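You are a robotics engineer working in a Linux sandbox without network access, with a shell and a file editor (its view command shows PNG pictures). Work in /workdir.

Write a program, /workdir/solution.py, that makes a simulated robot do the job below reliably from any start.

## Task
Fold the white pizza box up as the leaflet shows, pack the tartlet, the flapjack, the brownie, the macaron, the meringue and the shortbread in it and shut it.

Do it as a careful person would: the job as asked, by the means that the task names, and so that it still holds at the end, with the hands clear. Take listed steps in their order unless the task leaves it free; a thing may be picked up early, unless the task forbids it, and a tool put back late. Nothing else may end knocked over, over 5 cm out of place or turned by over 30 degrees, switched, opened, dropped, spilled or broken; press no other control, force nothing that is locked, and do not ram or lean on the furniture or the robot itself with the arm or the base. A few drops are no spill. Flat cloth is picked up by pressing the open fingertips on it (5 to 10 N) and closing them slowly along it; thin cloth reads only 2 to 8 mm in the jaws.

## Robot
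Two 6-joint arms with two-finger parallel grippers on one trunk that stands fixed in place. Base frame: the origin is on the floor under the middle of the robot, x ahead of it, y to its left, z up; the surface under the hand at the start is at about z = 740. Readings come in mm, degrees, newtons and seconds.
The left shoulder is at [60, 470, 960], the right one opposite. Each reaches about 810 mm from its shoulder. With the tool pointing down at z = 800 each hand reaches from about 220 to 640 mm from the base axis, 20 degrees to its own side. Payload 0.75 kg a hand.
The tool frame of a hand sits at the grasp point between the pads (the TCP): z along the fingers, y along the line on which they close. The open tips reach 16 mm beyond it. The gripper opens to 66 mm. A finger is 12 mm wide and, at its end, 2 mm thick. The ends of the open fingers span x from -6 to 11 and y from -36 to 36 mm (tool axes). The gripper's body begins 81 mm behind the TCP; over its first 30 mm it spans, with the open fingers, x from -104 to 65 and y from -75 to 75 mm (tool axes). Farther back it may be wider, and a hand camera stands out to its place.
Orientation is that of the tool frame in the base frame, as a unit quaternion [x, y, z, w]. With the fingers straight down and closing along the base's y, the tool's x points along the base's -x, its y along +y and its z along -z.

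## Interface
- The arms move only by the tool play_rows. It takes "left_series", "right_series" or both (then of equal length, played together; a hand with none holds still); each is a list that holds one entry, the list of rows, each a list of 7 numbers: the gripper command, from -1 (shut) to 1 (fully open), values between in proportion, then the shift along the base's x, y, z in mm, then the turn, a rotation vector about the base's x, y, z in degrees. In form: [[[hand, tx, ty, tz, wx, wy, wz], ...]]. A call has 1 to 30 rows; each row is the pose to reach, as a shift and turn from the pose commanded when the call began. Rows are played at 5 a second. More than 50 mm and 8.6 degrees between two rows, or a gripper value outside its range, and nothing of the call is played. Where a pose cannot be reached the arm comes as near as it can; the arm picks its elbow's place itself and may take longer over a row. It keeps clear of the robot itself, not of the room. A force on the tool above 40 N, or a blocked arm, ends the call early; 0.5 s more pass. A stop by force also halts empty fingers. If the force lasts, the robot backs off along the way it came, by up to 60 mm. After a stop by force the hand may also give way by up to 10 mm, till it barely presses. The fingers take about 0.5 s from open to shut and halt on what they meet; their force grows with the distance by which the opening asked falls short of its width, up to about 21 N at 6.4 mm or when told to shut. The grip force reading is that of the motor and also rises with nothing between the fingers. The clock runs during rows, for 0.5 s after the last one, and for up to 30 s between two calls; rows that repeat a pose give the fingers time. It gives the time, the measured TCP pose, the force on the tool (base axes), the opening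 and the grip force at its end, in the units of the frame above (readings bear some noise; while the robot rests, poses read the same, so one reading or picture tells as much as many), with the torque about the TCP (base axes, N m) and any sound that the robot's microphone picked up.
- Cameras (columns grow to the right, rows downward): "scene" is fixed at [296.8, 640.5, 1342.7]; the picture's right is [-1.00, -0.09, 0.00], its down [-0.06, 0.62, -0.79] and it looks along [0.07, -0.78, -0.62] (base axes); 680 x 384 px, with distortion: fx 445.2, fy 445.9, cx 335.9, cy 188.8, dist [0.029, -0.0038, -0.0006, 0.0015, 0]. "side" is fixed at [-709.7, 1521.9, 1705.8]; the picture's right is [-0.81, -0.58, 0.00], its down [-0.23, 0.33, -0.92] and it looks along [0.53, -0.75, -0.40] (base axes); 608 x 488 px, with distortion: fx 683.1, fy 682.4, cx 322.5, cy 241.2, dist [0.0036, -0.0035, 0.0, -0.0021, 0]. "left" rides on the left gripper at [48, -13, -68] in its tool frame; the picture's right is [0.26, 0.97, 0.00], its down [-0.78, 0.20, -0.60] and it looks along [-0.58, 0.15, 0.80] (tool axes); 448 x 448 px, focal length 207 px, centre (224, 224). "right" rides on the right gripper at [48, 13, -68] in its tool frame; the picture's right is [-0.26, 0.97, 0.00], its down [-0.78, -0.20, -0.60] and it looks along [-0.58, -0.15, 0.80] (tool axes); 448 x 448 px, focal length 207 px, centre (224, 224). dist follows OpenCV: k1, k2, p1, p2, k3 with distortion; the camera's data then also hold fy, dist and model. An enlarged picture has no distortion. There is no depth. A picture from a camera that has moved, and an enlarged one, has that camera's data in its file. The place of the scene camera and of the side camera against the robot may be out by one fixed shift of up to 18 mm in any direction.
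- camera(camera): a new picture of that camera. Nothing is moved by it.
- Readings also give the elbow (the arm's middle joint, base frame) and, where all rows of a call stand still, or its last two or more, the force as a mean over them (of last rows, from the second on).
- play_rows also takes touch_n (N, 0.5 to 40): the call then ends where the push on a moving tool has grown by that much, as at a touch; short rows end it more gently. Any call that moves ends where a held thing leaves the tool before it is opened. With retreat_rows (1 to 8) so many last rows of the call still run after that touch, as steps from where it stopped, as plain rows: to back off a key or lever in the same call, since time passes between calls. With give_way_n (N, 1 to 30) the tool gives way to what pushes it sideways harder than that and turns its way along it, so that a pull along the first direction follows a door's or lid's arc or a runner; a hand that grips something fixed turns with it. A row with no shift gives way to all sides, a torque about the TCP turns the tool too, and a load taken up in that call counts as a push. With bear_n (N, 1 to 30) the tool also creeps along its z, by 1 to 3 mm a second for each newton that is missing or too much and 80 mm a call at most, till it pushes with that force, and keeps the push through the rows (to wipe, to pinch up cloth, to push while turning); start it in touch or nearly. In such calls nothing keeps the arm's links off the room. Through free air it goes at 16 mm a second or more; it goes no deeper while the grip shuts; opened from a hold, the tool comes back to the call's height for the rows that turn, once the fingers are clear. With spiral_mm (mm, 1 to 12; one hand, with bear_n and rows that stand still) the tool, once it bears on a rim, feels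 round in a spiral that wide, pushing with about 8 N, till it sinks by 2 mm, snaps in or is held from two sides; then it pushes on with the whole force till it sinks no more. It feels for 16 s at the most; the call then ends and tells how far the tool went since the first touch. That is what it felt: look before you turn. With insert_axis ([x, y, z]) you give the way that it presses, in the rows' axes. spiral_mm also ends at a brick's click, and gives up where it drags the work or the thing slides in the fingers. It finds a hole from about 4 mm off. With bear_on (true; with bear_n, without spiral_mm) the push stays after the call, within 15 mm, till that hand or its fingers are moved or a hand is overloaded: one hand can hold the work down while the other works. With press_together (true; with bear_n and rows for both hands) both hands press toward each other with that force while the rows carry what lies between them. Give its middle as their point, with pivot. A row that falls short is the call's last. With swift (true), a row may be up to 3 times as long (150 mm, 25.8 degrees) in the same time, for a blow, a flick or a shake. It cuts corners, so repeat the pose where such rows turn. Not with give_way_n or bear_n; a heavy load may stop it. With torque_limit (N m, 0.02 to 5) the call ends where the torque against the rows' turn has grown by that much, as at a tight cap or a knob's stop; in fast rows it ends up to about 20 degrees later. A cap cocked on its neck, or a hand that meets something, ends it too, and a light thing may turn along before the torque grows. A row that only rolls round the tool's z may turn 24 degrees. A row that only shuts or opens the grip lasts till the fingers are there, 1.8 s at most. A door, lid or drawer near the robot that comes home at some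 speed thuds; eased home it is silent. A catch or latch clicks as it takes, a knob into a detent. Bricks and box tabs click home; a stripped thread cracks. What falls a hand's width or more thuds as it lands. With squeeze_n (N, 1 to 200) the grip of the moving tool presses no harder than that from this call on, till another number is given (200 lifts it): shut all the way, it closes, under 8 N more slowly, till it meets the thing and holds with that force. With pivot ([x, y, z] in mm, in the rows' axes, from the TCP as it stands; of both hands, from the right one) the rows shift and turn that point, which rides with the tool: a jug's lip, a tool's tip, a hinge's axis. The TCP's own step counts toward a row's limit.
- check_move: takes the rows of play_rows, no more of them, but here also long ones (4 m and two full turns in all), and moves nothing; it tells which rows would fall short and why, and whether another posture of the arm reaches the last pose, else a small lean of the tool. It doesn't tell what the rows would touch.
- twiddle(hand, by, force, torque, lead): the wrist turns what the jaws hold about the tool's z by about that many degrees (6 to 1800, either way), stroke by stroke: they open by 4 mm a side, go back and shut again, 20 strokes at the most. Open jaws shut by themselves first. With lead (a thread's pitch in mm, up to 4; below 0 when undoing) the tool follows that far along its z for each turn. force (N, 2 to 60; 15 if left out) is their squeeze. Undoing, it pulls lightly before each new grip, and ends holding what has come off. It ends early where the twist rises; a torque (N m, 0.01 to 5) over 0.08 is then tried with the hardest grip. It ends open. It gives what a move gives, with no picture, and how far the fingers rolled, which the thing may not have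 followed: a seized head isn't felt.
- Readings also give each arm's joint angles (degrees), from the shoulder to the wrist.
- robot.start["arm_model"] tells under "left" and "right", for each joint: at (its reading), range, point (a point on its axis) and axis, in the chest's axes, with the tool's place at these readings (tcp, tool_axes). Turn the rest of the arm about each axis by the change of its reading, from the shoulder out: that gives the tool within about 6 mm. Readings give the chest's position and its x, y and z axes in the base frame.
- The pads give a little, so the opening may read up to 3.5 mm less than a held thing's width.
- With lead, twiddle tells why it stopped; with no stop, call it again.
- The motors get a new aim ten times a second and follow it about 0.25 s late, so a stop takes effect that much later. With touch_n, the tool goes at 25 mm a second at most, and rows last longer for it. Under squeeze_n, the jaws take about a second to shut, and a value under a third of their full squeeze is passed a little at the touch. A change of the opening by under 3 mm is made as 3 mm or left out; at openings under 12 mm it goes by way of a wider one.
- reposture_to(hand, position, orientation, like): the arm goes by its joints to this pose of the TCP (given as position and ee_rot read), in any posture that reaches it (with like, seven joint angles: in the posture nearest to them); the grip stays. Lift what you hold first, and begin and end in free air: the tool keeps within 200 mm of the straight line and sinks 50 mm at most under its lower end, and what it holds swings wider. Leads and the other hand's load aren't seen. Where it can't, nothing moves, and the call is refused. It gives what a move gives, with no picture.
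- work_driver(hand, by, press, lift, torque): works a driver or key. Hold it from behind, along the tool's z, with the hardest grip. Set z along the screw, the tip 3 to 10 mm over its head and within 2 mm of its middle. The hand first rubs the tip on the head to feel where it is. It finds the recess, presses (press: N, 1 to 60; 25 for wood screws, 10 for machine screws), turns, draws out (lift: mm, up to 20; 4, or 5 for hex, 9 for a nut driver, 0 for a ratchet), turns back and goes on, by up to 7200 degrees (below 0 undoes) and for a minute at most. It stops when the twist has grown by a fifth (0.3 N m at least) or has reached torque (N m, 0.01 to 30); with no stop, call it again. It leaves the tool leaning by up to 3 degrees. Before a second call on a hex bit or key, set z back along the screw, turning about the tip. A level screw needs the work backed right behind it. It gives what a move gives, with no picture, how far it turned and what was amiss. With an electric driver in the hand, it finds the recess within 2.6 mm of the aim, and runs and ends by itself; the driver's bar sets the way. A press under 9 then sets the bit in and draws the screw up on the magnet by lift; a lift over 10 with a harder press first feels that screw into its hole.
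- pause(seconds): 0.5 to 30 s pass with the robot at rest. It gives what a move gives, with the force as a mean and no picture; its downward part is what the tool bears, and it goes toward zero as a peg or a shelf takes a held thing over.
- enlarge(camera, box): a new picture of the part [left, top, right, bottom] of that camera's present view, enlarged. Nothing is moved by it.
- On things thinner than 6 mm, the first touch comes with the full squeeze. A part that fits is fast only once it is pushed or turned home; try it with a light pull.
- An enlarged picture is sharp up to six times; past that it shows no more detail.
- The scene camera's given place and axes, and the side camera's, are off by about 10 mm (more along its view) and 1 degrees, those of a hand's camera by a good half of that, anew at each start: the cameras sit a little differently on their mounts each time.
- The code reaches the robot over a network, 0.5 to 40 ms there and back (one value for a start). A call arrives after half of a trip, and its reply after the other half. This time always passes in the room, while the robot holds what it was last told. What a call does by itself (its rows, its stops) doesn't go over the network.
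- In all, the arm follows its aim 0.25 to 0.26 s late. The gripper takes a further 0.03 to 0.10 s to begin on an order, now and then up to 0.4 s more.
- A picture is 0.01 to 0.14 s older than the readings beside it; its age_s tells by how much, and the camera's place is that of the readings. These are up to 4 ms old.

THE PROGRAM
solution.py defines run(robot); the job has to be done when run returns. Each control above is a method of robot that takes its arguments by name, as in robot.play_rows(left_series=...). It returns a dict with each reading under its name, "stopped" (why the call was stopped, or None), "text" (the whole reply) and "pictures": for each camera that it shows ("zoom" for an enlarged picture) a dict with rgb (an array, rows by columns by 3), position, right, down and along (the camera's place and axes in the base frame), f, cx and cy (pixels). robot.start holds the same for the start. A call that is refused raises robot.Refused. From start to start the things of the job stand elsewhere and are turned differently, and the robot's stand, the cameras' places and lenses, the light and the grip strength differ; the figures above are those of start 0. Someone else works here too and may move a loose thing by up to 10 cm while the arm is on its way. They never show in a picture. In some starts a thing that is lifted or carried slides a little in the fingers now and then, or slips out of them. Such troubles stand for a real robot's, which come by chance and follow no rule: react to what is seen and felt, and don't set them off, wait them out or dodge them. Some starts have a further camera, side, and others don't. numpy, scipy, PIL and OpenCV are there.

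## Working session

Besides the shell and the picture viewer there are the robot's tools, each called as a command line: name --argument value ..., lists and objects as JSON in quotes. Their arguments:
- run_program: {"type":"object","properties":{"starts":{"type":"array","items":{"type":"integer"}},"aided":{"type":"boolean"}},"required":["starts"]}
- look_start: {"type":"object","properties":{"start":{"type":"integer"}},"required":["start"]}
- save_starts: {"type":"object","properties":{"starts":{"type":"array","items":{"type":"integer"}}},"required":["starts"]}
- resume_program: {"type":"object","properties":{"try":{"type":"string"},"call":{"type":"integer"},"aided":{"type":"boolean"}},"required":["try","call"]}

Start 0 reads:
time: 0.0
left_position: [324.1, 140.6, 1007.8]
left_ee_rot: [0.002, 1.0, 0.009, -0.007]
left_ft_force: [-0.1, -0.1, 0.5]
left_torque: [0.05, 0.03, 0.01]
left_width: 65.9
left_finger_force: 0.0
left_joint angles: [51.3, 13.6, 0.0, 82.2, 0.0, 85.6, 51.0]
left_elbow: [140.1, 370.0, 1237.8]
right_position: [321.5, -145.8, 1031.6]
right_ee_rot: [-0.001, 1.0, -0.008, -0.007]
right_ft_force: [0.0, -0.2, 0.0]
right_torque: [-0.03, 0.0, -0.01]
right_width: 65.9
right_finger_force: 0.0
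right_joint angles: [51.1, 12.1, 0.0, 79.8, 0.0, 89.4, 50.9]
right_elbow: [136.1, -376.1, 1240.9]
chest position: [-0.0, 0.1, 960.0]
chest axes: [[1.0, -0.0002, 0.0], [0.0002, 1.0, 0.0], [0.0, 0.0, 1.0]]
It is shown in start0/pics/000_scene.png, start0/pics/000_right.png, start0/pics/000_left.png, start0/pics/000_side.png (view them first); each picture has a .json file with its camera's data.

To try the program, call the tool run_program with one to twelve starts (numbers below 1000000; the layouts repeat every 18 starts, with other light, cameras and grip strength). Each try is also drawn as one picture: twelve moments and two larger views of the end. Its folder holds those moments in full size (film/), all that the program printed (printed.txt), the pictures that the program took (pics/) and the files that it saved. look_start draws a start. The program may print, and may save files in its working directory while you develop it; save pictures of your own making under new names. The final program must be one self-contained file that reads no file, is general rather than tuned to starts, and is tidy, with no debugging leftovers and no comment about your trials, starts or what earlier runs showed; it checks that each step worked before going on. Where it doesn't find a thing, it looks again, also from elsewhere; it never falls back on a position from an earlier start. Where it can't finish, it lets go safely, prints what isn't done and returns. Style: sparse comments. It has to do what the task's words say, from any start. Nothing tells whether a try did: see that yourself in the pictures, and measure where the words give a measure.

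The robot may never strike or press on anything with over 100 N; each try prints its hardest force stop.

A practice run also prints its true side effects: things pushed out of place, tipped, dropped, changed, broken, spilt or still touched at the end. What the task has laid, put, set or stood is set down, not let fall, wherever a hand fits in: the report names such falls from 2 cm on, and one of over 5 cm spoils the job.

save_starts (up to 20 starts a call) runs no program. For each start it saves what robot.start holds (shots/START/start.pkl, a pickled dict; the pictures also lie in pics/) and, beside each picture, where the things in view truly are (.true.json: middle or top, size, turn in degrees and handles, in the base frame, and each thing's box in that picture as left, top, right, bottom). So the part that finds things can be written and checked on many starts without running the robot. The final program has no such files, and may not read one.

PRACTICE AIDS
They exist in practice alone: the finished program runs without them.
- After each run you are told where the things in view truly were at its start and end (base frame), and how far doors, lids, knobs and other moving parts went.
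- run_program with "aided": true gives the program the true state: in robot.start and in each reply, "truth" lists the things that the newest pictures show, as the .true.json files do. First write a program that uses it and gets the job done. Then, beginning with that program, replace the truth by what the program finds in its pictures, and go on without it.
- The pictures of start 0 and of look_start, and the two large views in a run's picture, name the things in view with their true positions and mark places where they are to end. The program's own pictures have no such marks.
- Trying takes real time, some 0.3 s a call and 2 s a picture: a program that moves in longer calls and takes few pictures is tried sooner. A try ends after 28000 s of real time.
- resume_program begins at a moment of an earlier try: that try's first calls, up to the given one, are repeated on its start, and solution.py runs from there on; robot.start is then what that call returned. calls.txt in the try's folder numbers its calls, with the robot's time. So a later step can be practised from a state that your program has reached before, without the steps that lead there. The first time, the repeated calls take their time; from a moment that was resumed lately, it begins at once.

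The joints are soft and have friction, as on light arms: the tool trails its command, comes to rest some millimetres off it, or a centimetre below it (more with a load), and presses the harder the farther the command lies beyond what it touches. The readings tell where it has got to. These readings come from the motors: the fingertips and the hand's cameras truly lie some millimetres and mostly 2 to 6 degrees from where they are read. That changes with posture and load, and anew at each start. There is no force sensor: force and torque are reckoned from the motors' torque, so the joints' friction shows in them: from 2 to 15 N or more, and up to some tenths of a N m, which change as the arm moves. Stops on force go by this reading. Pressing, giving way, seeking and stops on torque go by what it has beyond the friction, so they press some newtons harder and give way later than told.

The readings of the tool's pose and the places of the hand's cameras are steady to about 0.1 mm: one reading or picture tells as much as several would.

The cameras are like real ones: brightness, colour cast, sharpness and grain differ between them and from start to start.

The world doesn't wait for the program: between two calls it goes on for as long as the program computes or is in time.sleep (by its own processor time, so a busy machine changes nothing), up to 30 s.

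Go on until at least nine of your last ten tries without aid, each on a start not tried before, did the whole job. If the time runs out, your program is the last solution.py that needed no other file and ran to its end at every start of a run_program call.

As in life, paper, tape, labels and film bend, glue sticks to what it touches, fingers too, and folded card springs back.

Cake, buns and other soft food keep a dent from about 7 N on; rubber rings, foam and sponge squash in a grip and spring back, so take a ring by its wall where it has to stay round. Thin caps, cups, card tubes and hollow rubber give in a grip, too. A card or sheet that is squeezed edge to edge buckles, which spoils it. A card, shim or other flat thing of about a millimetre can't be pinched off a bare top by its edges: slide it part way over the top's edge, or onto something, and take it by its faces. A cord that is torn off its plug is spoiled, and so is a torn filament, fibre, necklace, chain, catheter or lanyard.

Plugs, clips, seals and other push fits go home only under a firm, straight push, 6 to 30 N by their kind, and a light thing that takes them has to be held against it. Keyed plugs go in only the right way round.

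```bash
cd /workdir; ls -laR . | head -60; nproc; free -g; python3 -V
```

```text
.:
total 16
drwxr-xr-x  4 agent agent 4096 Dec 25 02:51 .
drwxr-xr-x 22 root  root  4096 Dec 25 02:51 ..
drwxr-xr-x  2 agent agent 4096 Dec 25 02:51 pics
drwxr-xr-x  3 agent agent 4096 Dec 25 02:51 start0

./pics:
total 8
drwxr-xr-x 2 agent agent 4096 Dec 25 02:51 .
drwxr-xr-x 4 agent agent 4096 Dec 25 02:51 ..

./start0:
total 12
drwxr-xr-x 3 agent agent 4096 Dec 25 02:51 .
drwxr-xr-x 4 agent agent 4096 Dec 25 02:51 ..
drwxr-xr-x 2 agent agent 4096 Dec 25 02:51 pics

./start0/pics:
total 1384
drwxr-xr-x 2 agent agent   4096 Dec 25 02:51 .
drwxr-xr-x 3 agent agent   4096 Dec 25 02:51 ..
-rw-r--r-- 1 agent agent    195 Jan  1  1970 000_left.json
-rw-r--r-- 1 agent agent 295698 Jan  1  1970 000_left.png
-rw-r--r-- 1 agent agent    196 Jan  1  1970 000_right.json
-rw-r--r-- 1 agent agent 288507 Jan  1  1970 000_right.png
-rw-r--r-- 1 agent agent    275 Jan  1  1970 000_scene.json
-rw-r--r-- 1 agent agent 338217 Jan  1  1970 000_scene.png
-rw-r--r-- 1 agent agent    273 Jan  1  1970 000_side.json
-rw-r--r-- 1 agent agent 459562 Jan  1  1970 000_side.png
2
               total        used        free      shared  buff/cache   available
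Mem:               3           0           3           0           0           3
Swap:              0           0           0
Python 3.13.15
```

View /workdir/start0/pics/000_scene.png

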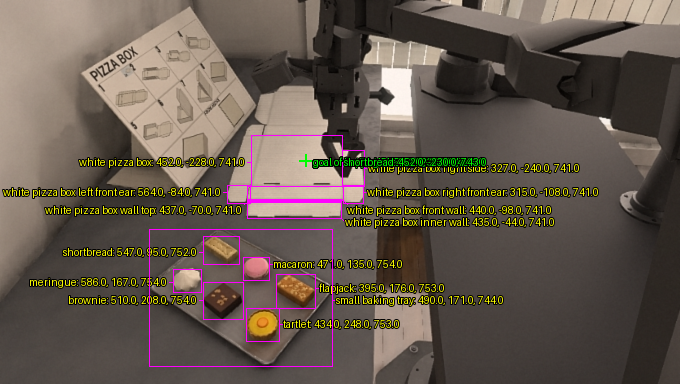

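View /workdir/start0/pics/000_right.png

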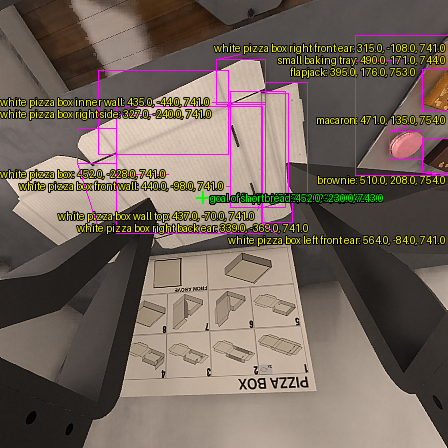

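View /workdir/start0/pics/000_left.png

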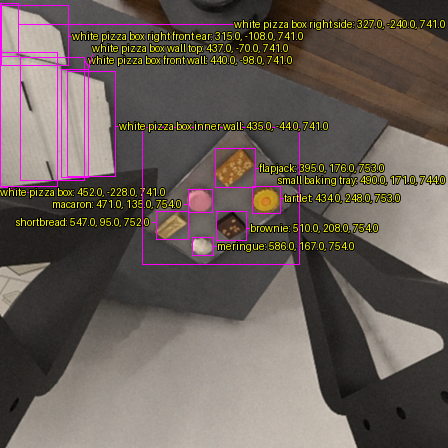

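View /workdir/start0/pics/000_side.png

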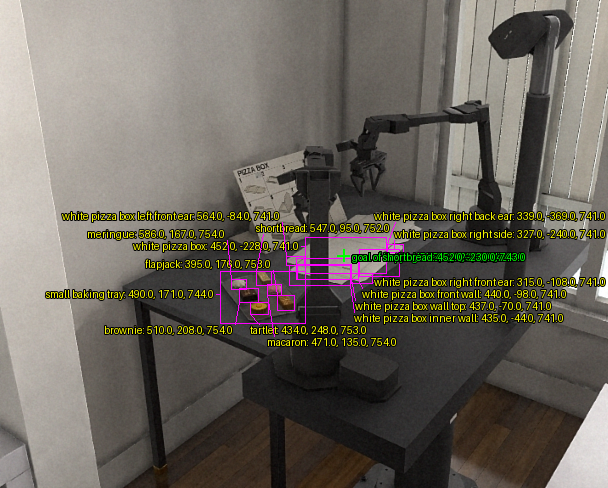

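save_starts --starts '[0,1,2,3,4,5,6,7,8,9,10,11,12,13,14,15,16,17]'

```text
shots/0: start.pkl, pics/000_scene.true.json, pics/000_right.true.json, pics/000_left.true.json, pics/000_side.true.json
shots/1: start.pkl, pics/000_scene.true.json, pics/000_right.true.json, pics/000_left.true.json, pics/000_side.true.json
shots/2: start.pkl, pics/000_scene.true.json, pics/000_right.true.json, pics/000_left.true.json, pics/000_side.true.json
shots/3: start.pkl, pics/000_scene.true.json, pics/000_right.true.json, pics/000_left.true.json, pics/000_side.true.json
shots/4: start.pkl, pics/000_scene.true.json, pics/000_right.true.json, pics/000_left.true.json, pics/000_side.true.json
shots/5: start.pkl, pics/000_scene.true.json, pics/000_right.true.json, pics/000_left.true.json, pics/000_side.true.json
shots/6: start.pkl, pics/000_scene.true.json, pics/000_right.true.json, pics/000_left.true.json, pics/000_side.true.json
shots/7: start.pkl, pics/000_scene.true.json, pics/000_right.true.json, pics/000_left.true.json, pics/000_side.true.json
shots/8: start.pkl, pics/000_scene.true.json, pics/000_right.true.json, pics/000_left.true.json, pics/000_side.true.json
shots/9: start.pkl, pics/000_scene.true.json, pics/000_right.true.json, pics/000_left.true.json, pics/000_side.true.json
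shots/10: start.pkl, pics/000_scene.true.json, pics/000_right.true.json, pics/000_left.true.json, pics/000_side.true.json
shots/11: start.pkl, pics/000_scene.true.json, pics/000_right.true.json, pics/000_left.true.json, pics/000_side.true.json
shots/12: start.pkl, pics/000_scene.true.json, pics/000_right.true.json, pics/000_left.true.json, pics/000_side.true.json
shots/13: start.pkl, pics/000_scene.true.json, pics/000_right.true.json, pics/000_left.true.json, pics/000_side.true.json
shots/14: start.pkl, pics/000_scene.true.json, pics/000_right.true.json, pics/000_left.true.json, pics/000_side.true.json
shots/15: start.pkl, pics/000_scene.true.json, pics/000_right.true.json, pics/000_left.true.json, pics/000_side.true.json
shots/16: start.pkl, pics/000_scene.true.json, pics/000_right.true.json, pics/000_left.true.json, pics/000_side.true.json
shots/17: start.pkl, pics/000_scene.true.json, pics/000_right.true.json, pics/000_left.true.json, pics/000_side.true.json
```

```bash
cd /workdir; cat start0/pics/*.json
```

```text
{"position": [277.4, 126.4, 1076.6], "right": [-0.2517, 0.9677, 0.0192], "down": [0.7849, 0.1925, 0.589], "along": [0.5663, 0.1633, -0.8078], "f": 207.3, "cx": 224.0, "cy": 224.0, "age_s": 0.044}{"position": [274.1, -132.9, 1099.8], "right": [0.2539, 0.967, -0.0201], "down": [0.7839, -0.1936, 0.59], "along": [0.5667, -0.1655, -0.8072], "f": 207.3, "cx": 224.0, "cy": 224.0, "age_s": 0.035}{"position": [296.8, 640.5, 1342.7], "right": [-0.9956, -0.0941, 0.0], "down": [-0.0582, 0.6159, -0.7857], "along": [0.0739, -0.7822, -0.6187], "f": 445.2, "cx": 335.9, "cy": 188.8, "fy": 445.9, "dist": [0.029, -0.0038, -0.0006, 0.0015, 0], "model": "radial", "age_s": 0.045}{"position": [-709.7, 1521.9, 1705.8], "right": [-0.8145, -0.5802, 0.0], "down": [-0.2326, 0.3266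, -0.9161], "along": [0.5315, -0.7462, -0.401], "f": 683.1, "cx": 322.5, "cy": 241.2, "fy": 682.4, "dist": [0.0036, -0.0035, 0.0, -0.0021, 0], "model": "radial", "age_s": 0.04}
```

```bash
cd /workdir; ls shots/0 shots/0/pics; cat shots/0/pics/000_scene.true.json; echo; cat shots/0/pics/000_right.true.json; python3 -c "
import pickle
s=pickle.load(open('shots/0/start.pkl','rb'))
for k,v in s.items():
    if k=='pictures':
        for c,p in v.items(): print(c,{a:(b if a!='rgb' else b.shape) for a,b in p.items()})
    else: print(k,repr(v))
"
```

```text
shots/0:
pics
start.pkl

shots/0/pics:
000_left.json
000_left.png
000_left.true.json
000_right.json
000_right.png
000_right.true.json
000_scene.json
000_scene.png
000_scene.true.json
000_side.json
000_side.png
000_side.true.json
{"time_s": 0.0, "things": [{"name": "white pizza box", "centre": [452.0, -228.0, 741.0], "size": [203.0, 213.0, 3.0], "yaw": -175.0, "tilt": 0, "foot_top_z": [740.0, 743.0], "box": [251, 135, 342, 186]}, {"name": "tartlet", "centre": [434.0, 248.0, 753.0], "size": [50.0, 50.0, 18.0], "yaw": -114.0, "tilt": 0, "foot_top_z": [744.0, 762.0], "box": [246, 308, 279, 341]}, {"name": "white pizza box inside", "top": [452.0, -230.0, 743.0], "size": [176.0, 176.0], "yaw": -175.0}, {"name": "flapjack", "centre": [395.0, 176.0, 753.0], "size": [60.0, 32.0, 18.0], "yaw": -30.0, "tilt": 0, "foot_top_z": [744.0, 762.0], "box": [276, 274, 315, 308]}, {"name": "brownie", "centre": [510.0, 208.0, 754.0], "size": [44.0, 44.0, 20.0], "yaw": -123.0, "tilt": 0, "foot_top_z": [744.0, 764.0], "box": [203, 282, 243, 319]}, {"name": "macaron", "centre": [471.0, 135.0, 754.0], "size": [42.0, 42.0, 21.0], "yaw": -111.0, "tilt": 0, "foot_top_z": [744.0, 765.0], "box": [243, 257, 269, 280]}, {"name": "meringue", "centre": [586.0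, 167.0, 754.0], "size": [44.0, 44.0, 21.0], "yaw": -25.0, "tilt": 0, "foot_top_z": [744.0, 765.0], "box": [173, 269, 201, 292]}, {"name": "shortbread", "centre": [547.0, 95.0, 752.0], "size": [66.0, 26.0, 16.0], "yaw": -32.0, "tilt": 0, "foot_top_z": [744.0, 760.0], "box": [203, 236, 239, 264]}, {"name": "white pizza box right front ear", "centre": [315.0, -108.0, 741.0], "handles": [[317.0, -85.0, 741.0]], "moves": "turns", "axis": [1.0, 0.09, 0.0], "pivot": [317.0, -137.0, 741.0], "now": -0.0, "shut_open": [90.0, 0.0], "box": [343, 185, 363, 203]}, {"name": "white pizza box right side", "centre": [327.0, -240.0, 741.0], "moves": "turns", "axis": [-0.09, 1.0, 0.0], "pivot": [351.0, -238.0, 741.0], "now": 0.0, "shut_open": [90.0, 0.0], "box": [342, 150, 364, 186]}, {"name": "white pizza box front wall", "centre": [440.0, -98.0, 741.0], "moves": "turns", "axis": [1.0, 0.09, 0.0], "pivot": [442.0, -122.0, 741.0], "now": -0.0, "shut_open": [90.0, 0.0], "box": [247, 186, 343, 200]}, {"name": "small baking tray", "centre": [490.0, 171.0, 744.0], "size": [175.0, 270.0, 8.0], "yaw": -118.0, "tilt": 0, "foot_top_z": [740.0, 748.0], "box": [149, 229, 332, 366]}, {"name": "white pizza box wall top", "centre": [437.0, -70.0, 741.0], "moves": "turns", "axis": [1.0, 0.09, 0.0], "pivot": [437.0, -74.0, 741.0], "now": 0.0, "shut_open": [90.0, 0.0], "box": [248, 199, 341, 202]}, {"name": "white pizza box inner wall", "centre": [435.0, -44.0, 741.0], "handles": [[433.0, -28.0, 741.0]], "moves": "turns", "axis": [1.0, 0.09, 0.0], "pivot": [437.0, -67.0, 741.0], "now": 0.0, "shut_open": [90.0, 0.0], "box": [247, 201, 341, 218]}, {"name": "white pizza box right back ear", "centre": [339.0, -369.0, 741.0], "handles": [[346.0, -389.0, 741.0]], "moves": "turns", "axis": [-1.0, -0.09, 0.0], "pivot":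 [336.0, -343.0, 741.0], "now": 0.0, "shut_open": [90.0, 0.0]}, {"name": "white pizza box left front ear", "centre": [564.0, -84.0, 741.0], "handles": [[553.0, -62.0, 741.0]], "moves": "turns", "axis": [1.0, 0.09, 0.0], "pivot": [568.0, -113.0, 741.0], "now": -0.0, "shut_open": [90.0, 0.0], "box": [227, 185, 250, 203]}]}
{"time_s": 0.0, "things": [{"name": "white pizza box", "centre": [452.0, -228.0, 741.0], "size": [203.0, 213.0, 3.0], "yaw": -175.0, "tilt": 0, "foot_top_z": [740.0, 743.0], "box": [116, 106, 262, 233]}, {"name": "tartlet", "centre": [434.0, 248.0, 753.0], "size": [50.0, 50.0, 18.0], "yaw": -114.0, "tilt": 0, "foot_top_z": [744.0, 762.0]}, {"name": "white pizza box inside", "top": [452.0, -230.0, 743.0], "size": [176.0, 176.0], "yaw": -175.0}, {"name": "flapjack", "centre": [395.0, 176.0, 753.0], "size": [60.0, 32.0, 18.0], "yaw": -30.0, "tilt": 0, "foot_top_z": [744.0, 762.0], "box": [422, 69, 448, 111]}, {"name": "brownie", "centre": [510.0, 208.0, 754.0], "size": [44.0, 44.0, 20.0], "yaw": -123.0, "tilt": 0, "foot_top_z": [744.0, 764.0], "box": [422, 138, 448, 172]}, {"name": "macaron", "centre": [471.0, 135.0, 754.0], "size": [42.0, 42.0, 21.0], "yaw": -111.0, "tilt": 0, "foot_top_z": [744.0, 765.0], "box": [389, 131, 423, 159]}, {"name": "meringue", "centre": [586.0, 167.0, 754.0], "size": [44.0, 44.0, 21.0], "yaw": -25.0, "tilt": 0, "foot_top_z": [744.0, 765.0]}, {"name": "shortbread", "centre": [547.0, 95.0, 752.0], "size": [66.0, 26.0, 16.0], "yaw": -32.0, "tilt": 0, "foot_top_z": [744.0, 760.0]}, {"name": "white pizza box right front ear", "centre": [315.0, -108.0, 741.0], "handles": [[317.0, -85.0, 741.0]], "moves": "turns", "axis": [1.0, 0.09, 0.0], "pivot": [317.0, -137.0, 741.0], "now": -0.0, "shut_open": [90.0, 0.0], "box": [216, 59, 265, 104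]}, {"name": "white pizza box right side", "centre": [327.0, -240.0, 741.0], "moves": "turns", "axis": [-0.09, 1.0, 0.0], "pivot": [351.0, -238.0, 741.0], "now": 0.0, "shut_open": [90.0, 0.0], "box": [98, 70, 228, 154]}, {"name": "white pizza box front wall", "centre": [440.0, -98.0, 741.0], "moves": "turns", "axis": [1.0, 0.09, 0.0], "pivot": [442.0, -122.0, 741.0], "now": -0.0, "shut_open": [90.0, 0.0], "box": [230, 91, 285, 207]}, {"name": "small baking tray", "centre": [490.0, 171.0, 744.0], "size": [175.0, 270.0, 8.0], "yaw": -118.0, "tilt": 0, "foot_top_z": [740.0, 748.0], "box": [355, 35, 448, 175]}, {"name": "white pizza box wall top", "centre": [437.0, -70.0, 741.0], "moves": "turns", "axis": [1.0, 0.09, 0.0], "pivot": [437.0, -74.0, 741.0], "now": 0.0, "shut_open": [90.0, 0.0], "box": [261, 93, 288, 199]}, {"name": "white pizza box inner wall", "centre": [435.0, -44.0, 741.0], "handles": [[433.0, -28.0, 741.0]], "moves": "turns", "axis": [1.0, 0.09, 0.0], "pivot": [437.0, -67.0, 741.0], "now": 0.0, "shut_open": [90.0, 0.0], "box": [265, 82, 307, 198]}, {"name": "white pizza box right back ear", "centre": [339.0, -369.0, 741.0], "handles": [[346.0, -389.0, 741.0]], "moves": "turns", "axis": [-1.0, -0.09, 0.0], "pivot": [336.0, -343.0, 741.0], "now": 0.0, "shut_open": [90.0, 0.0], "box": [77, 128, 116, 163]}, {"name": "white pizza box left front ear", "centre": [564.0, -84.0, 741.0], "handles": [[553.0, -62.0, 741.0]], "moves": "turns", "axis": [1.0, 0.09, 0.0], "pivot": [568.0, -113.0, 741.0], "now": -0.0, "shut_open": [90.0, 0.0], "box": [261, 200, 292, 222]}]}stopped None
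text 'time: 0.0\nleft_position: [324.1, 140.6, 1007.8]\nleft_ee_rot: [0.002, 1.0, 0.009, -0.007]\nleft_ft_force: [-0.1, -0.1, 0.5]\nleft_torque: [0.05, 0.03, 0.01]\nleft_width: 65.9\nleft_finger_force: 0.0\nleft_joint angles: [51.3, 13.6, 0.0, 82.2, 0.0, 85.6, 51.0]\nleft_elbow: [140.1, 370.0, 1237.8]\nright_position: [321.5, -145.8, 1031.6]\nright_ee_rot: [-0.001, 1.0, -0.008, -0.007]\nright_ft_force: [0.0, -0.2, 0.0]\nright_torque: [-0.03, 0.0, -0.01]\nright_width: 65.9\nright_finger_force: 0.0\nright_joint angles: [51.1, 12.1, 0.0, 79.8, 0.0, 89.4, 50.9]\nright_elbow: [136.1, -376.1, 1240.9]\nchest position: [-0.0, 0.1, 960.0]\nchest axes: [[1.0, -0.0002, 0.0], [0.0002, 1.0, 0.0], [0.0, 0.0, 1.0]]'
time 0.0
left_position [324.1, 140.6, 1007.8]
left_ee_rot [0.002, 1.0, 0.009, -0.007]
left_ft_force [-0.1, -0.1, 0.5]
left_torque [0.05, 0.03, 0.01]
left_width 65.9
left_finger_force 0.0
left_joint angles [51.3, 13.6, 0.0, 82.2, 0.0, 85.6, 51.0]
left_elbow [140.1, 370.0, 1237.8]
right_position [321.5, -145.8, 1031.6]
right_ee_rot [-0.001, 1.0, -0.008, -0.007]
right_ft_force [0.0, -0.2, 0.0]
right_torque [-0.03, 0.0, -0.01]
right_width 65.9
right_finger_force 0.0
right_joint angles [51.1, 12.1, 0.0, 79.8, 0.0, 89.4, 50.9]
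right_elbow [136.1, -376.1, 1240.9]
chest position [-0.0, 0.1, 960.0]
chest axes [[1.0, -0.0002, 0.0], [0.0002, 1.0, 0.0], [0.0, 0.0, 1.0]]
scene {'position': array([ 296.8,  640.5, 1342.7]), 'right': array([-0.9956, -0.0941,  0.    ]), 'down': array([-0.0582,  0.6159, -0.7857]), 'along': array([ 0.0739, -0.7822, -0.6187]), 'f': 445.2, 'cx': 335.9, 'cy': 188.8, 'fy': 445.9, 'dist': array([ 0.029 , -0.0038, -0.0006,  0.0015,  0.    ]), 'model': 'radial', 'age_s': 0.045, 'rgb': (384, 680, 3)}
right {'position': array([ 274.1, -132.9, 1099.8]), 'right': array([ 0.2539,  0.967 , -0.0201]), 'down': array([ 0.7839, -0.1936,  0.59  ]), 'along': array([ 0.5667, -0.1655, -0.8072]), 'f': 207.3, 'cx': 224.0, 'cy': 224.0, 'age_s': 0.035, 'rgb': (448, 448, 3)}
left {'position': array([ 277.4,  126.4, 1076.6]), 'right': array([-0.2517,  0.9677,  0.0192]), 'down': array([0.7849, 0.1925, 0.589 ]), 'along': array([ 0.5663,  0.1633, -0.8078]), 'f': 207.3, 'cx': 224.0, 'cy': 224.0, 'age_s': 0.044, 'rgb': (448, 448, 3)}
side {'position': array([-709.7, 1521.9, 1705.8]), 'right': array([-0.8145, -0.5802,  0.    ]), 'down': array([-0.2326,  0.3266, -0.9161]), 'along': array([ 0.5315, -0.7462, -0.401 ]), 'f': 683.1, 'cx': 322.5, 'cy': 241.2, 'fy': 682.4, 'dist': array([ 0.0036, -0.0035,  0.    , -0.0021,  0.    ]), 'model': 'radial', 'age_s': 0.04, 'rgb': (488, 608, 3)}
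arm_model {'left': {'at': [51.25, 13.56, 0.0, 82.19, 0.04, 85.56, 50.98], 'range': [[-175.0, 175.0], [-104.0, 70.0], [0.0, 0.0], [2.0, 178.0], [-175.0, 175.0], [-105.0, 126.0], [-175.0, 175.0]], 'point': [[60.0, 470.0, -48.1], [60.0, 470.0, 0.0], [60.0, 470.0, 0.0], [140.3, 370.0, 277.7], [264.8, 214.8, 257.6], [327.1, 137.2, 247.6], [325.5, 139.0, 142.9]], 'axis': [[0.0, 0.0, -1.0], [0.7799, 0.6259, 0.0], [0.0, 0.0, 0.0], [0.7799, 0.6259, 0.0], [-0.6227, 0.776, 0.1003], [0.7799, 0.6259, -0.0006], [0.0148, -0.0175, 0.9997]], 'slides': [False, False, False, False, False, False, False], 'tcp': [324.2, 140.7, 47.9], 'tool_axes': [[-0.9999, 0.0039, 0.0141], [0.0041, 0.9998, 0.0174], [-0.014, 0.0175, -0.9997]]}, 'right': {'at': [51.09, 12.06, 0.0, 79.77, 0.04, 89.39, 50.9], 'range': [[-175.0, 175.0], [-104.0, 70.0], [0.0, 0.0], [2.0, 178.0], [-175.0, 175.0], [-105.0, 126.0], [-175.0, 175.0]], 'point': [[60.0, -470.0, -48.0], [60.0, -470.0, 0.0], [60.0, -470.0, 0.0], [135.9, -375.9, 280.9], [261.5, -220.4, 274.6], [324.3, -142.6, 271.4], [322.8, -144.3, 166.7]], 'axis': [[0.0, 0.0, 1.0], [-0.7781, 0.6281, 0.0], [0.0, 0.0, 0.0], [-0.7781, 0.6281, 0.0], [0.6278, 0.7777, -0.0318], [-0.7781, 0.6281, 0.0007], [-0.0139, -0.016, -0.9998]], 'slides': [False, False, False, False, False, False, False], 'tcp': [321.6, -145.8, 71.7], 'tool_axes': [[-0.9999, -0.0024, 0.0131], [-0.0026, 0.9999, -0.0159], [-0.0131, -0.016, -0.9998]]}}
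```

```bash
cd /workdir; mkdir -p v; python3 -c "
from PIL import Image
import pickle
for name,rng in (('a',range(0,9)),('b',range(9,18))):
    W=Image.new('RGB',(680*3,384*3))
    for i,n in enumerate(rng):
        s=pickle.load(open(f'shots/{n}/start.pkl','rb'))
        im=Image.fromarray(s['pictures']['scene']['rgb'])
        print(n,im.size,list(s['pictures']),s['pictures']['scene']['position'],s['pictures']['scene']['f'],s['left_position'],s['right_position'],s['chest position'])
        W.paste(im,((i%3)*680,(i//3)*384))
    W.save(f'v/scenes_{name}.png')
"
```

```text
0 (680, 384) ['scene', 'right', 'left', 'side'] [ 296.8  640.5 1342.7] 445.2 [324.1, 140.6, 1007.8] [321.5, -145.8, 1031.6] [-0.0, 0.1, 960.0]
1 (680, 384) ['scene', 'right', 'left', 'side'] [ -15.4  455.1 1577.8] 497.6 [455.1, 374.0, 969.4] [338.5, -96.7, 996.9] [-0.2, 0.1, 959.8]
2 (680, 384) ['scene', 'right', 'left', 'side'] [ -59.6  314.4 1397. ] 514.3 [331.5, 123.7, 1040.3] [302.8, -182.1, 1074.5] [0.1, 0.1, 959.9]
3 (680, 384) ['scene', 'right', 'left', 'side'] [ 174.5 -592.6 1625.1] 324.4 [361.3, 210.7, 1024.1] [282.7, -56.5, 1055.7] [-0.0, 0.1, 959.9]
4 (680, 384) ['scene', 'right', 'left', 'side'] [-429.7  584.5 1636.8] 514.3 [349.4, 229.9, 983.8] [281.9, -58.7, 1058.1] [0.0, 0.0, 960.0]
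5 (680, 384) ['scene', 'right', 'left', 'side'] [ 665.3  334.3 1583.4] 414.6 [346.9, 233.6, 1067.2] [285.1, -42.9, 1067.8] [0.1, 0.1, 960.1]
6 (680, 384) ['scene', 'right', 'left', 'side'] [ -75.9  397.2 1327.3] 514.3 [393.2, 140.8, 967.1] [353.6, -222.9, 1069.1] [-0.0, -0.0, 959.8]
7 (680, 384) ['scene', 'right', 'left', 'side'] [ 586.9  712.8 1850.7] 514.3 [355.1, 220.8, 1023.0] [394.6, -131.8, 965.9] [-0.0, 0.1, 959.9]
8 (680, 384) ['scene', 'right', 'left', 'side'] [  65.4 -606.  1588.2] 318.9 [356.2, 218.5, 1029.0] [282.2, -55.9, 942.7] [-0.2, -0.0, 959.9]
9 (680, 384) ['scene', 'right', 'left', 'side'] [ 660.1  493.8 1408.5] 445.2 [330.8, 125.2, 1038.6] [324.6, -137.6, 1018.4] [-0.0, -0.0, 959.8]
10 (680, 384) ['scene', 'right', 'left', 'side'] [ -72.1 -841.9 1444. ] 361.4 [374.7, 183.3, 968.4] [314.4, -160.4, 1057.7] [-0.1, -0.2, 960.1]
11 (680, 384) ['scene', 'right', 'left', 'side'] [-268.4  501.9 1365.2] 514.3 [399.7, 372.6, 1029.7] [349.8, -23.2, 970.2] [0.1, 0.0, 960.0]
12 (680, 384) ['scene', 'right', 'left', 'side'] [ 591.9  546.  1413.7] 413.0 [378.5, 176.4, 977.4] [342.1, -81.6, 1006.0] [0.1, -0.1, 960.2]
13 (680, 384) ['scene', 'right', 'left', 'side'] [-126.3  295.  1481. ] 514.3 [382.2, 167.9, 979.4] [373.6, -184.9, 970.8] [0.0, -0.1, 960.0]
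14 (680, 384) ['scene', 'right', 'left', 'side'] [ 177.  -750.8 1561.1] 342.5 [396.5, 303.3, 1062.3] [340.9, -88.4, 1022.8] [-0.1, 0.1, 960.0]
15 (680, 384) ['scene', 'right', 'left', 'side'] [  71.9 -702.6 1591.4] 336.9 [359.2, 213.8, 1025.2] [278.6, -73.2, 1046.0] [0.0, -0.2, 959.9]
16 (680, 384) ['scene', 'right', 'left', 'side'] [-143.9  496.1 1352. ] 514.3 [312.5, 166.4, 1054.7] [324.5, -139.0, 1040.4] [-0.1, -0.2, 959.9]
17 (680, 384) ['scene', 'right', 'left', 'side'] [ 203.6 -585.1 1611.9] 309.0 [467.0, 326.4, 964.3] [349.0, -42.4, 998.8] [-0.0, 0.0, 960.0]
```

View /workdir/v/scenes_a.png

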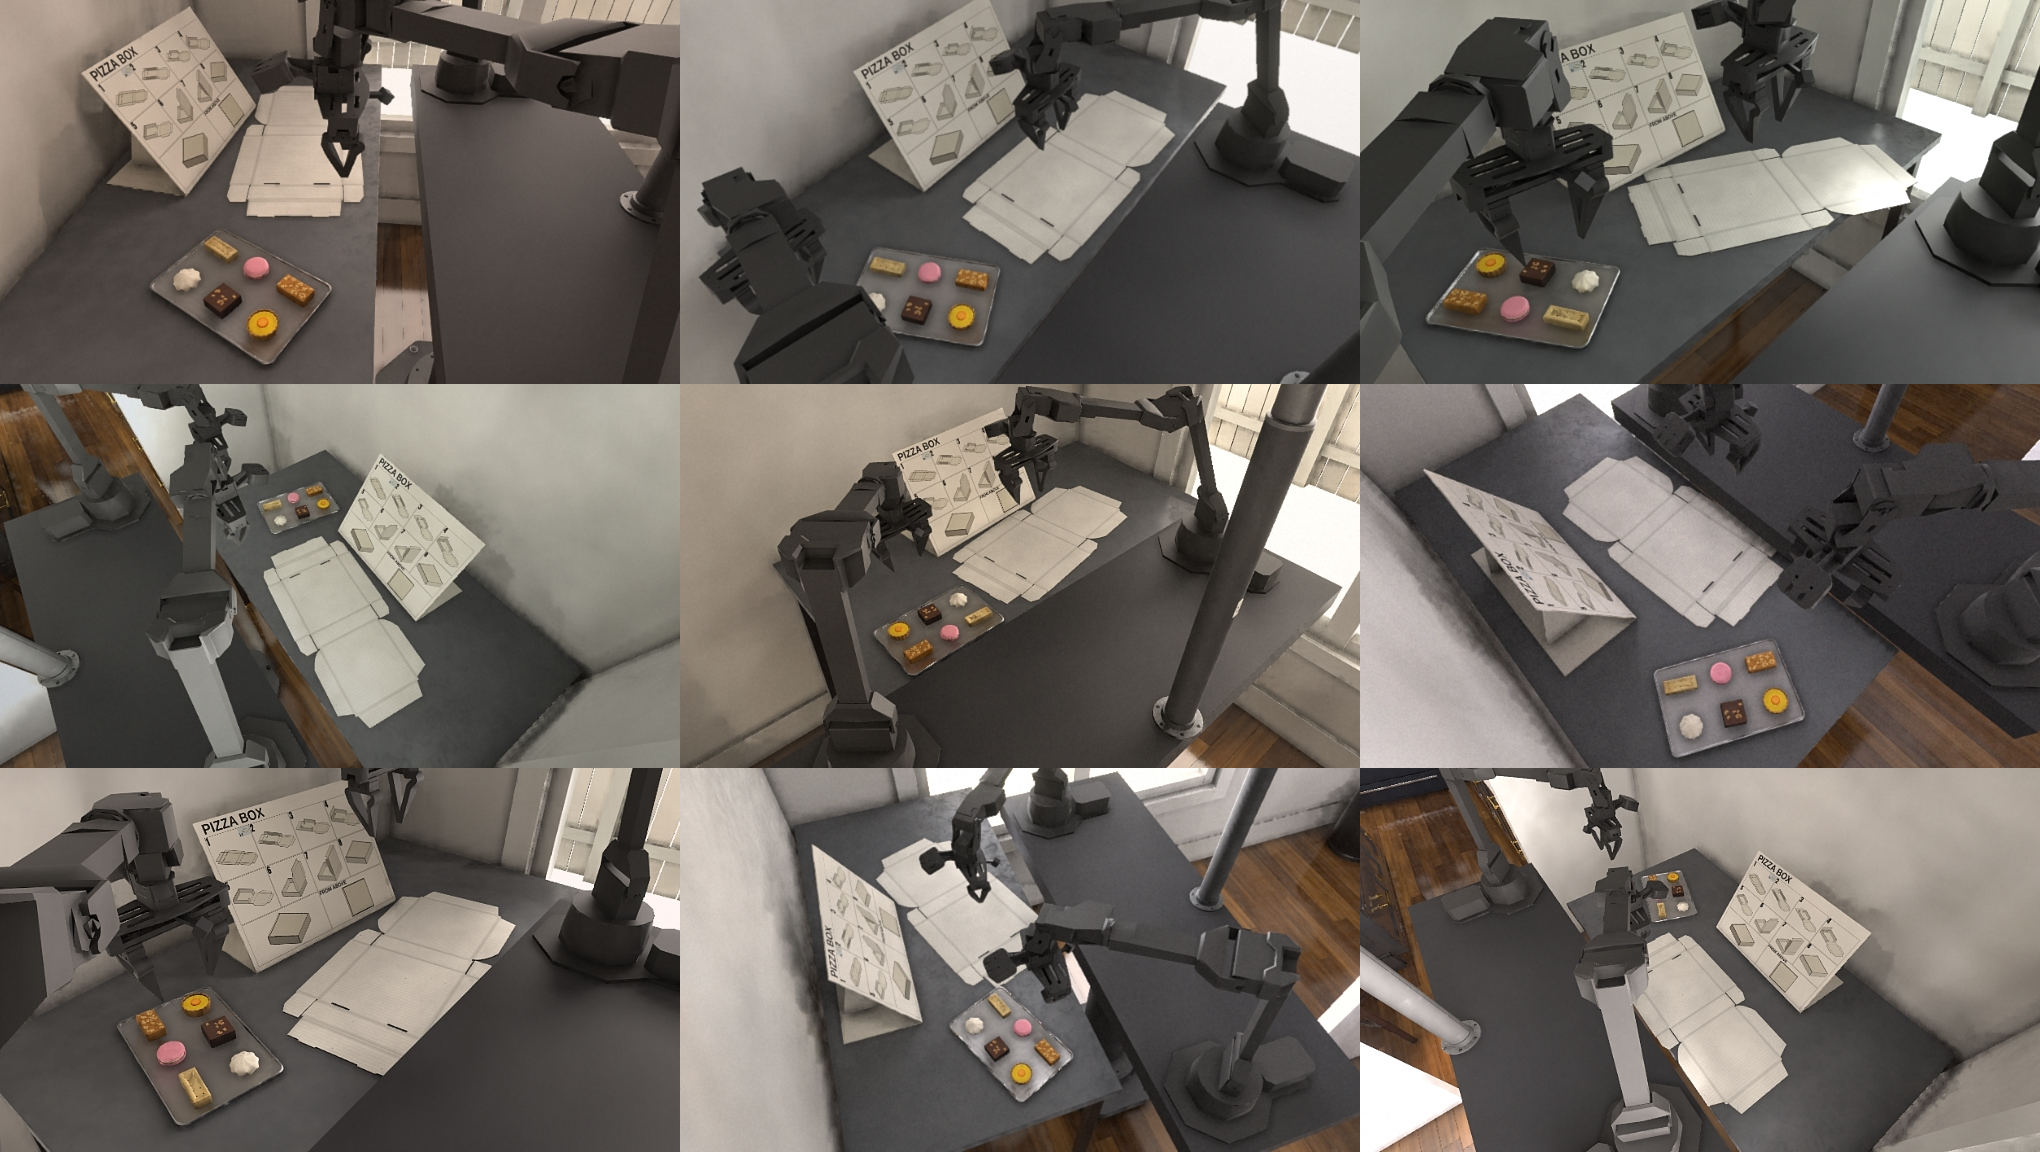

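View /workdir/v/scenes_b.png

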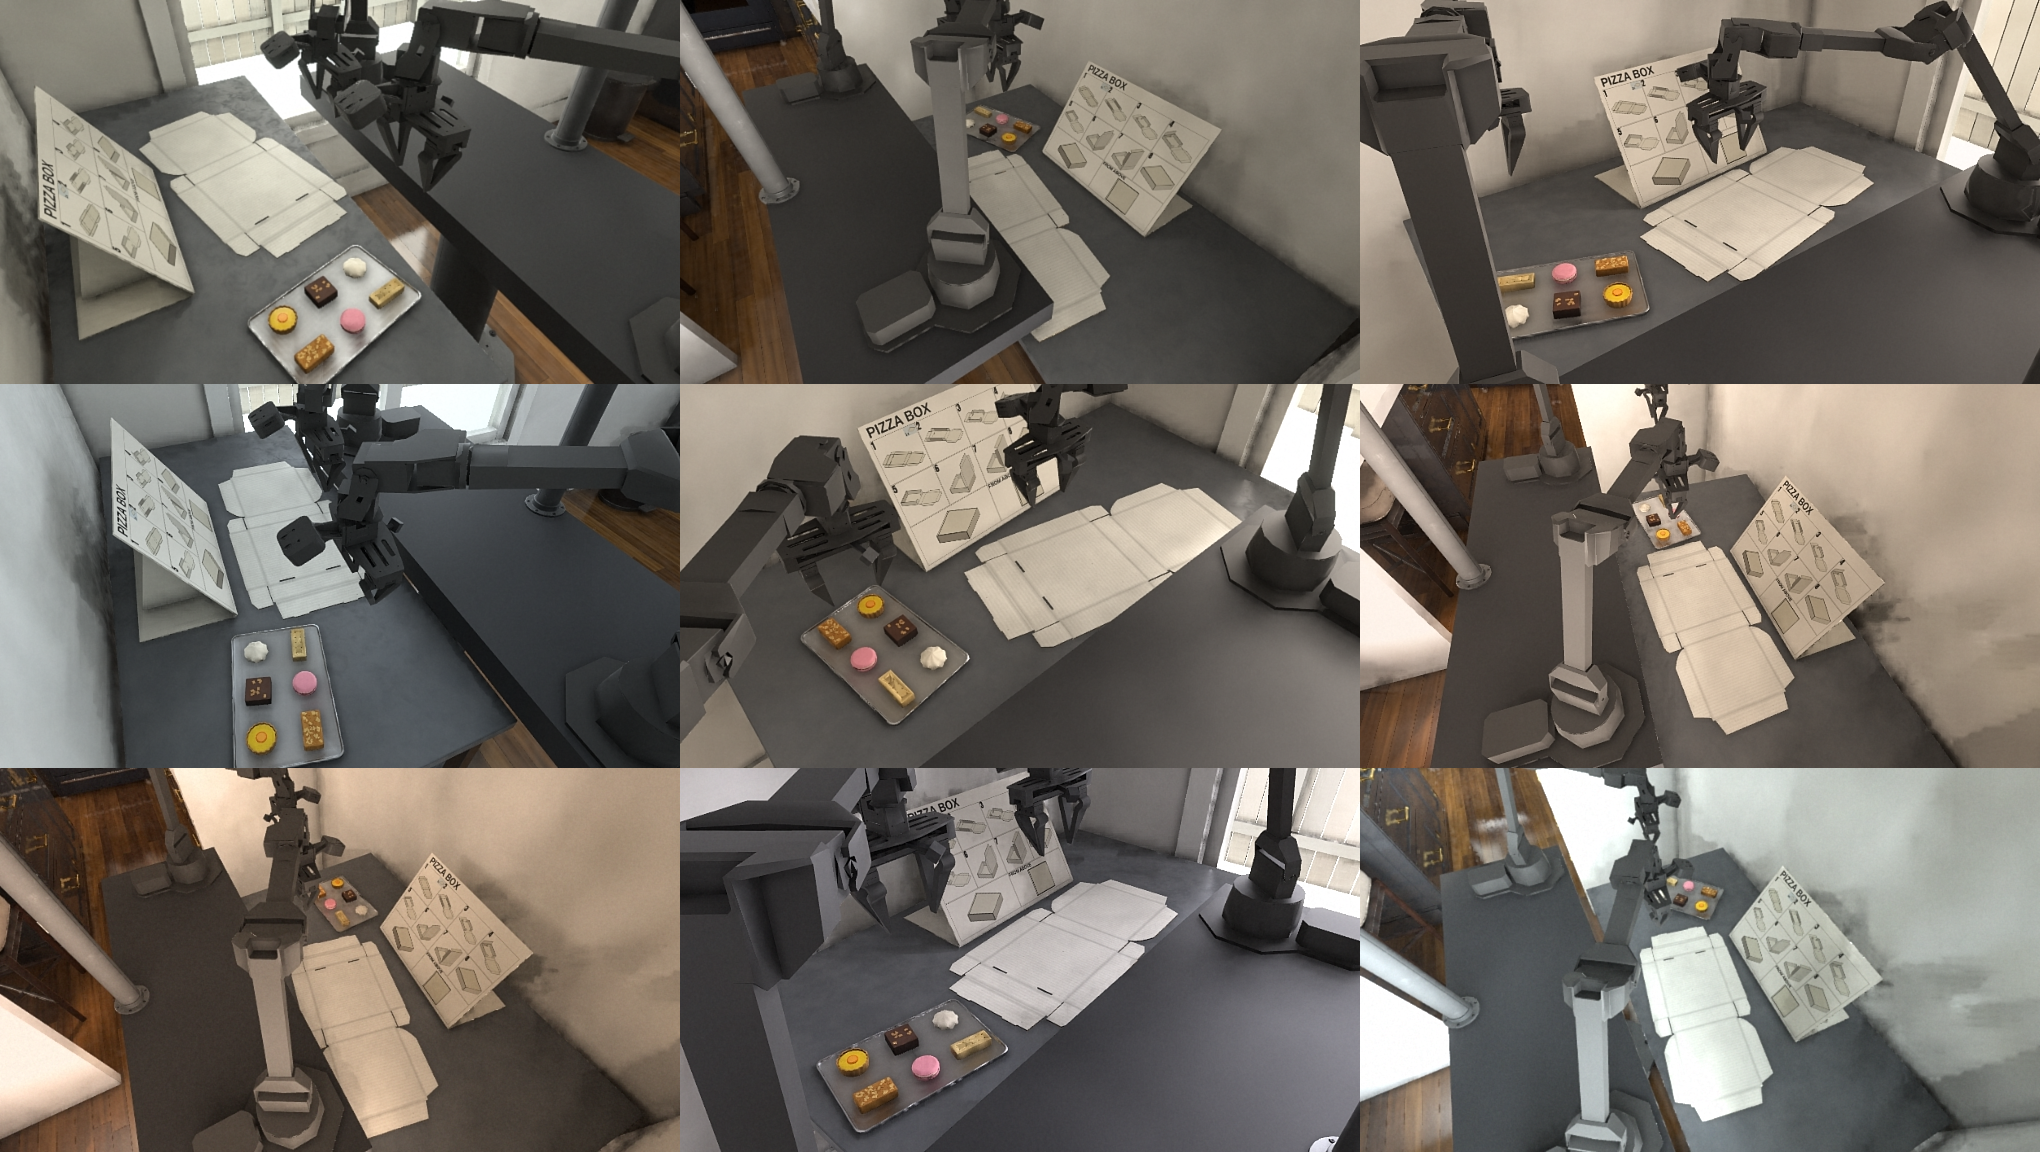

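```bash
cd /workdir; cat > tools_truth.py <<'E'
import json,glob
def truth(n):
    d={}
    for f in glob.glob(f'/workdir/shots/{n}/pics/*.true.json'):
        for t in json.load(open(f))['things']:
            d.setdefault(t['name'],t)
    return d
E
python3 -c "
from tools_truth import *
names=set()
for n in range(18):
    d=truth(n); names|=set(d)
    b=d['white pizza box']; t=d['small baking tray']
    print(n,'box',b['centre'],b['size'],b['yaw'],'tray',t['centre'],t['size'],t['yaw'])
print(sorted(names))
for n in range(18):
    d=truth(n)
    print(n,[(k,d[k]['size']) for k in d if 'pizza' not in k and 'size' in d[k]])
"
```

```text
0 box [452.0, -228.0, 741.0] [203.0, 213.0, 3.0] -175.0 tray [490.0, 171.0, 744.0] [175.0, 270.0, 8.0] -118.0
1 box [383.0, -206.0, 741.0] [203.0, 213.0, 3.0] 178.0 tray [419.0, 187.0, 744.0] [175.0, 270.0, 8.0] -63.0
2 box [505.0, -363.0, 741.0] [203.0, 213.0, 3.0] 153.0 tray [562.0, 88.0, 744.0] [175.0, 270.0, 8.0] 124.0
3 box [457.0, -161.0, 741.0] [203.0, 213.0, 3.0] 172.0 tray [593.0, 199.0, 744.0] [175.0, 270.0, 8.0] 80.0
4 box [428.0, -202.0, 741.0] [203.0, 213.0, 3.0] -169.0 tray [338.0, 160.0, 744.0] [175.0, 270.0, 8.0] -179.0
5 box [308.0, -118.0, 741.0] [203.0, 213.0, 3.0] -174.0 tray [495.0, 194.0, 744.0] [175.0, 270.0, 8.0] -117.0
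6 box [337.0, -252.0, 741.0] [203.0, 213.0, 3.0] -171.0 tray [494.0, 83.0, 744.0] [175.0, 270.0, 8.0] 77.0
7 box [376.0, -209.0, 741.0] [203.0, 213.0, 3.0] -160.0 tray [414.0, 173.0, 744.0] [175.0, 270.0, 8.0] -158.0Traceback (most recent call last):
  File "<string>", line 6, in <module>
    b=d['white pizza box']; t=d['small baking tray']
                              ~^^^^^^^^^^^^^^^^^^^^^
KeyError: 'small baking tray'
```

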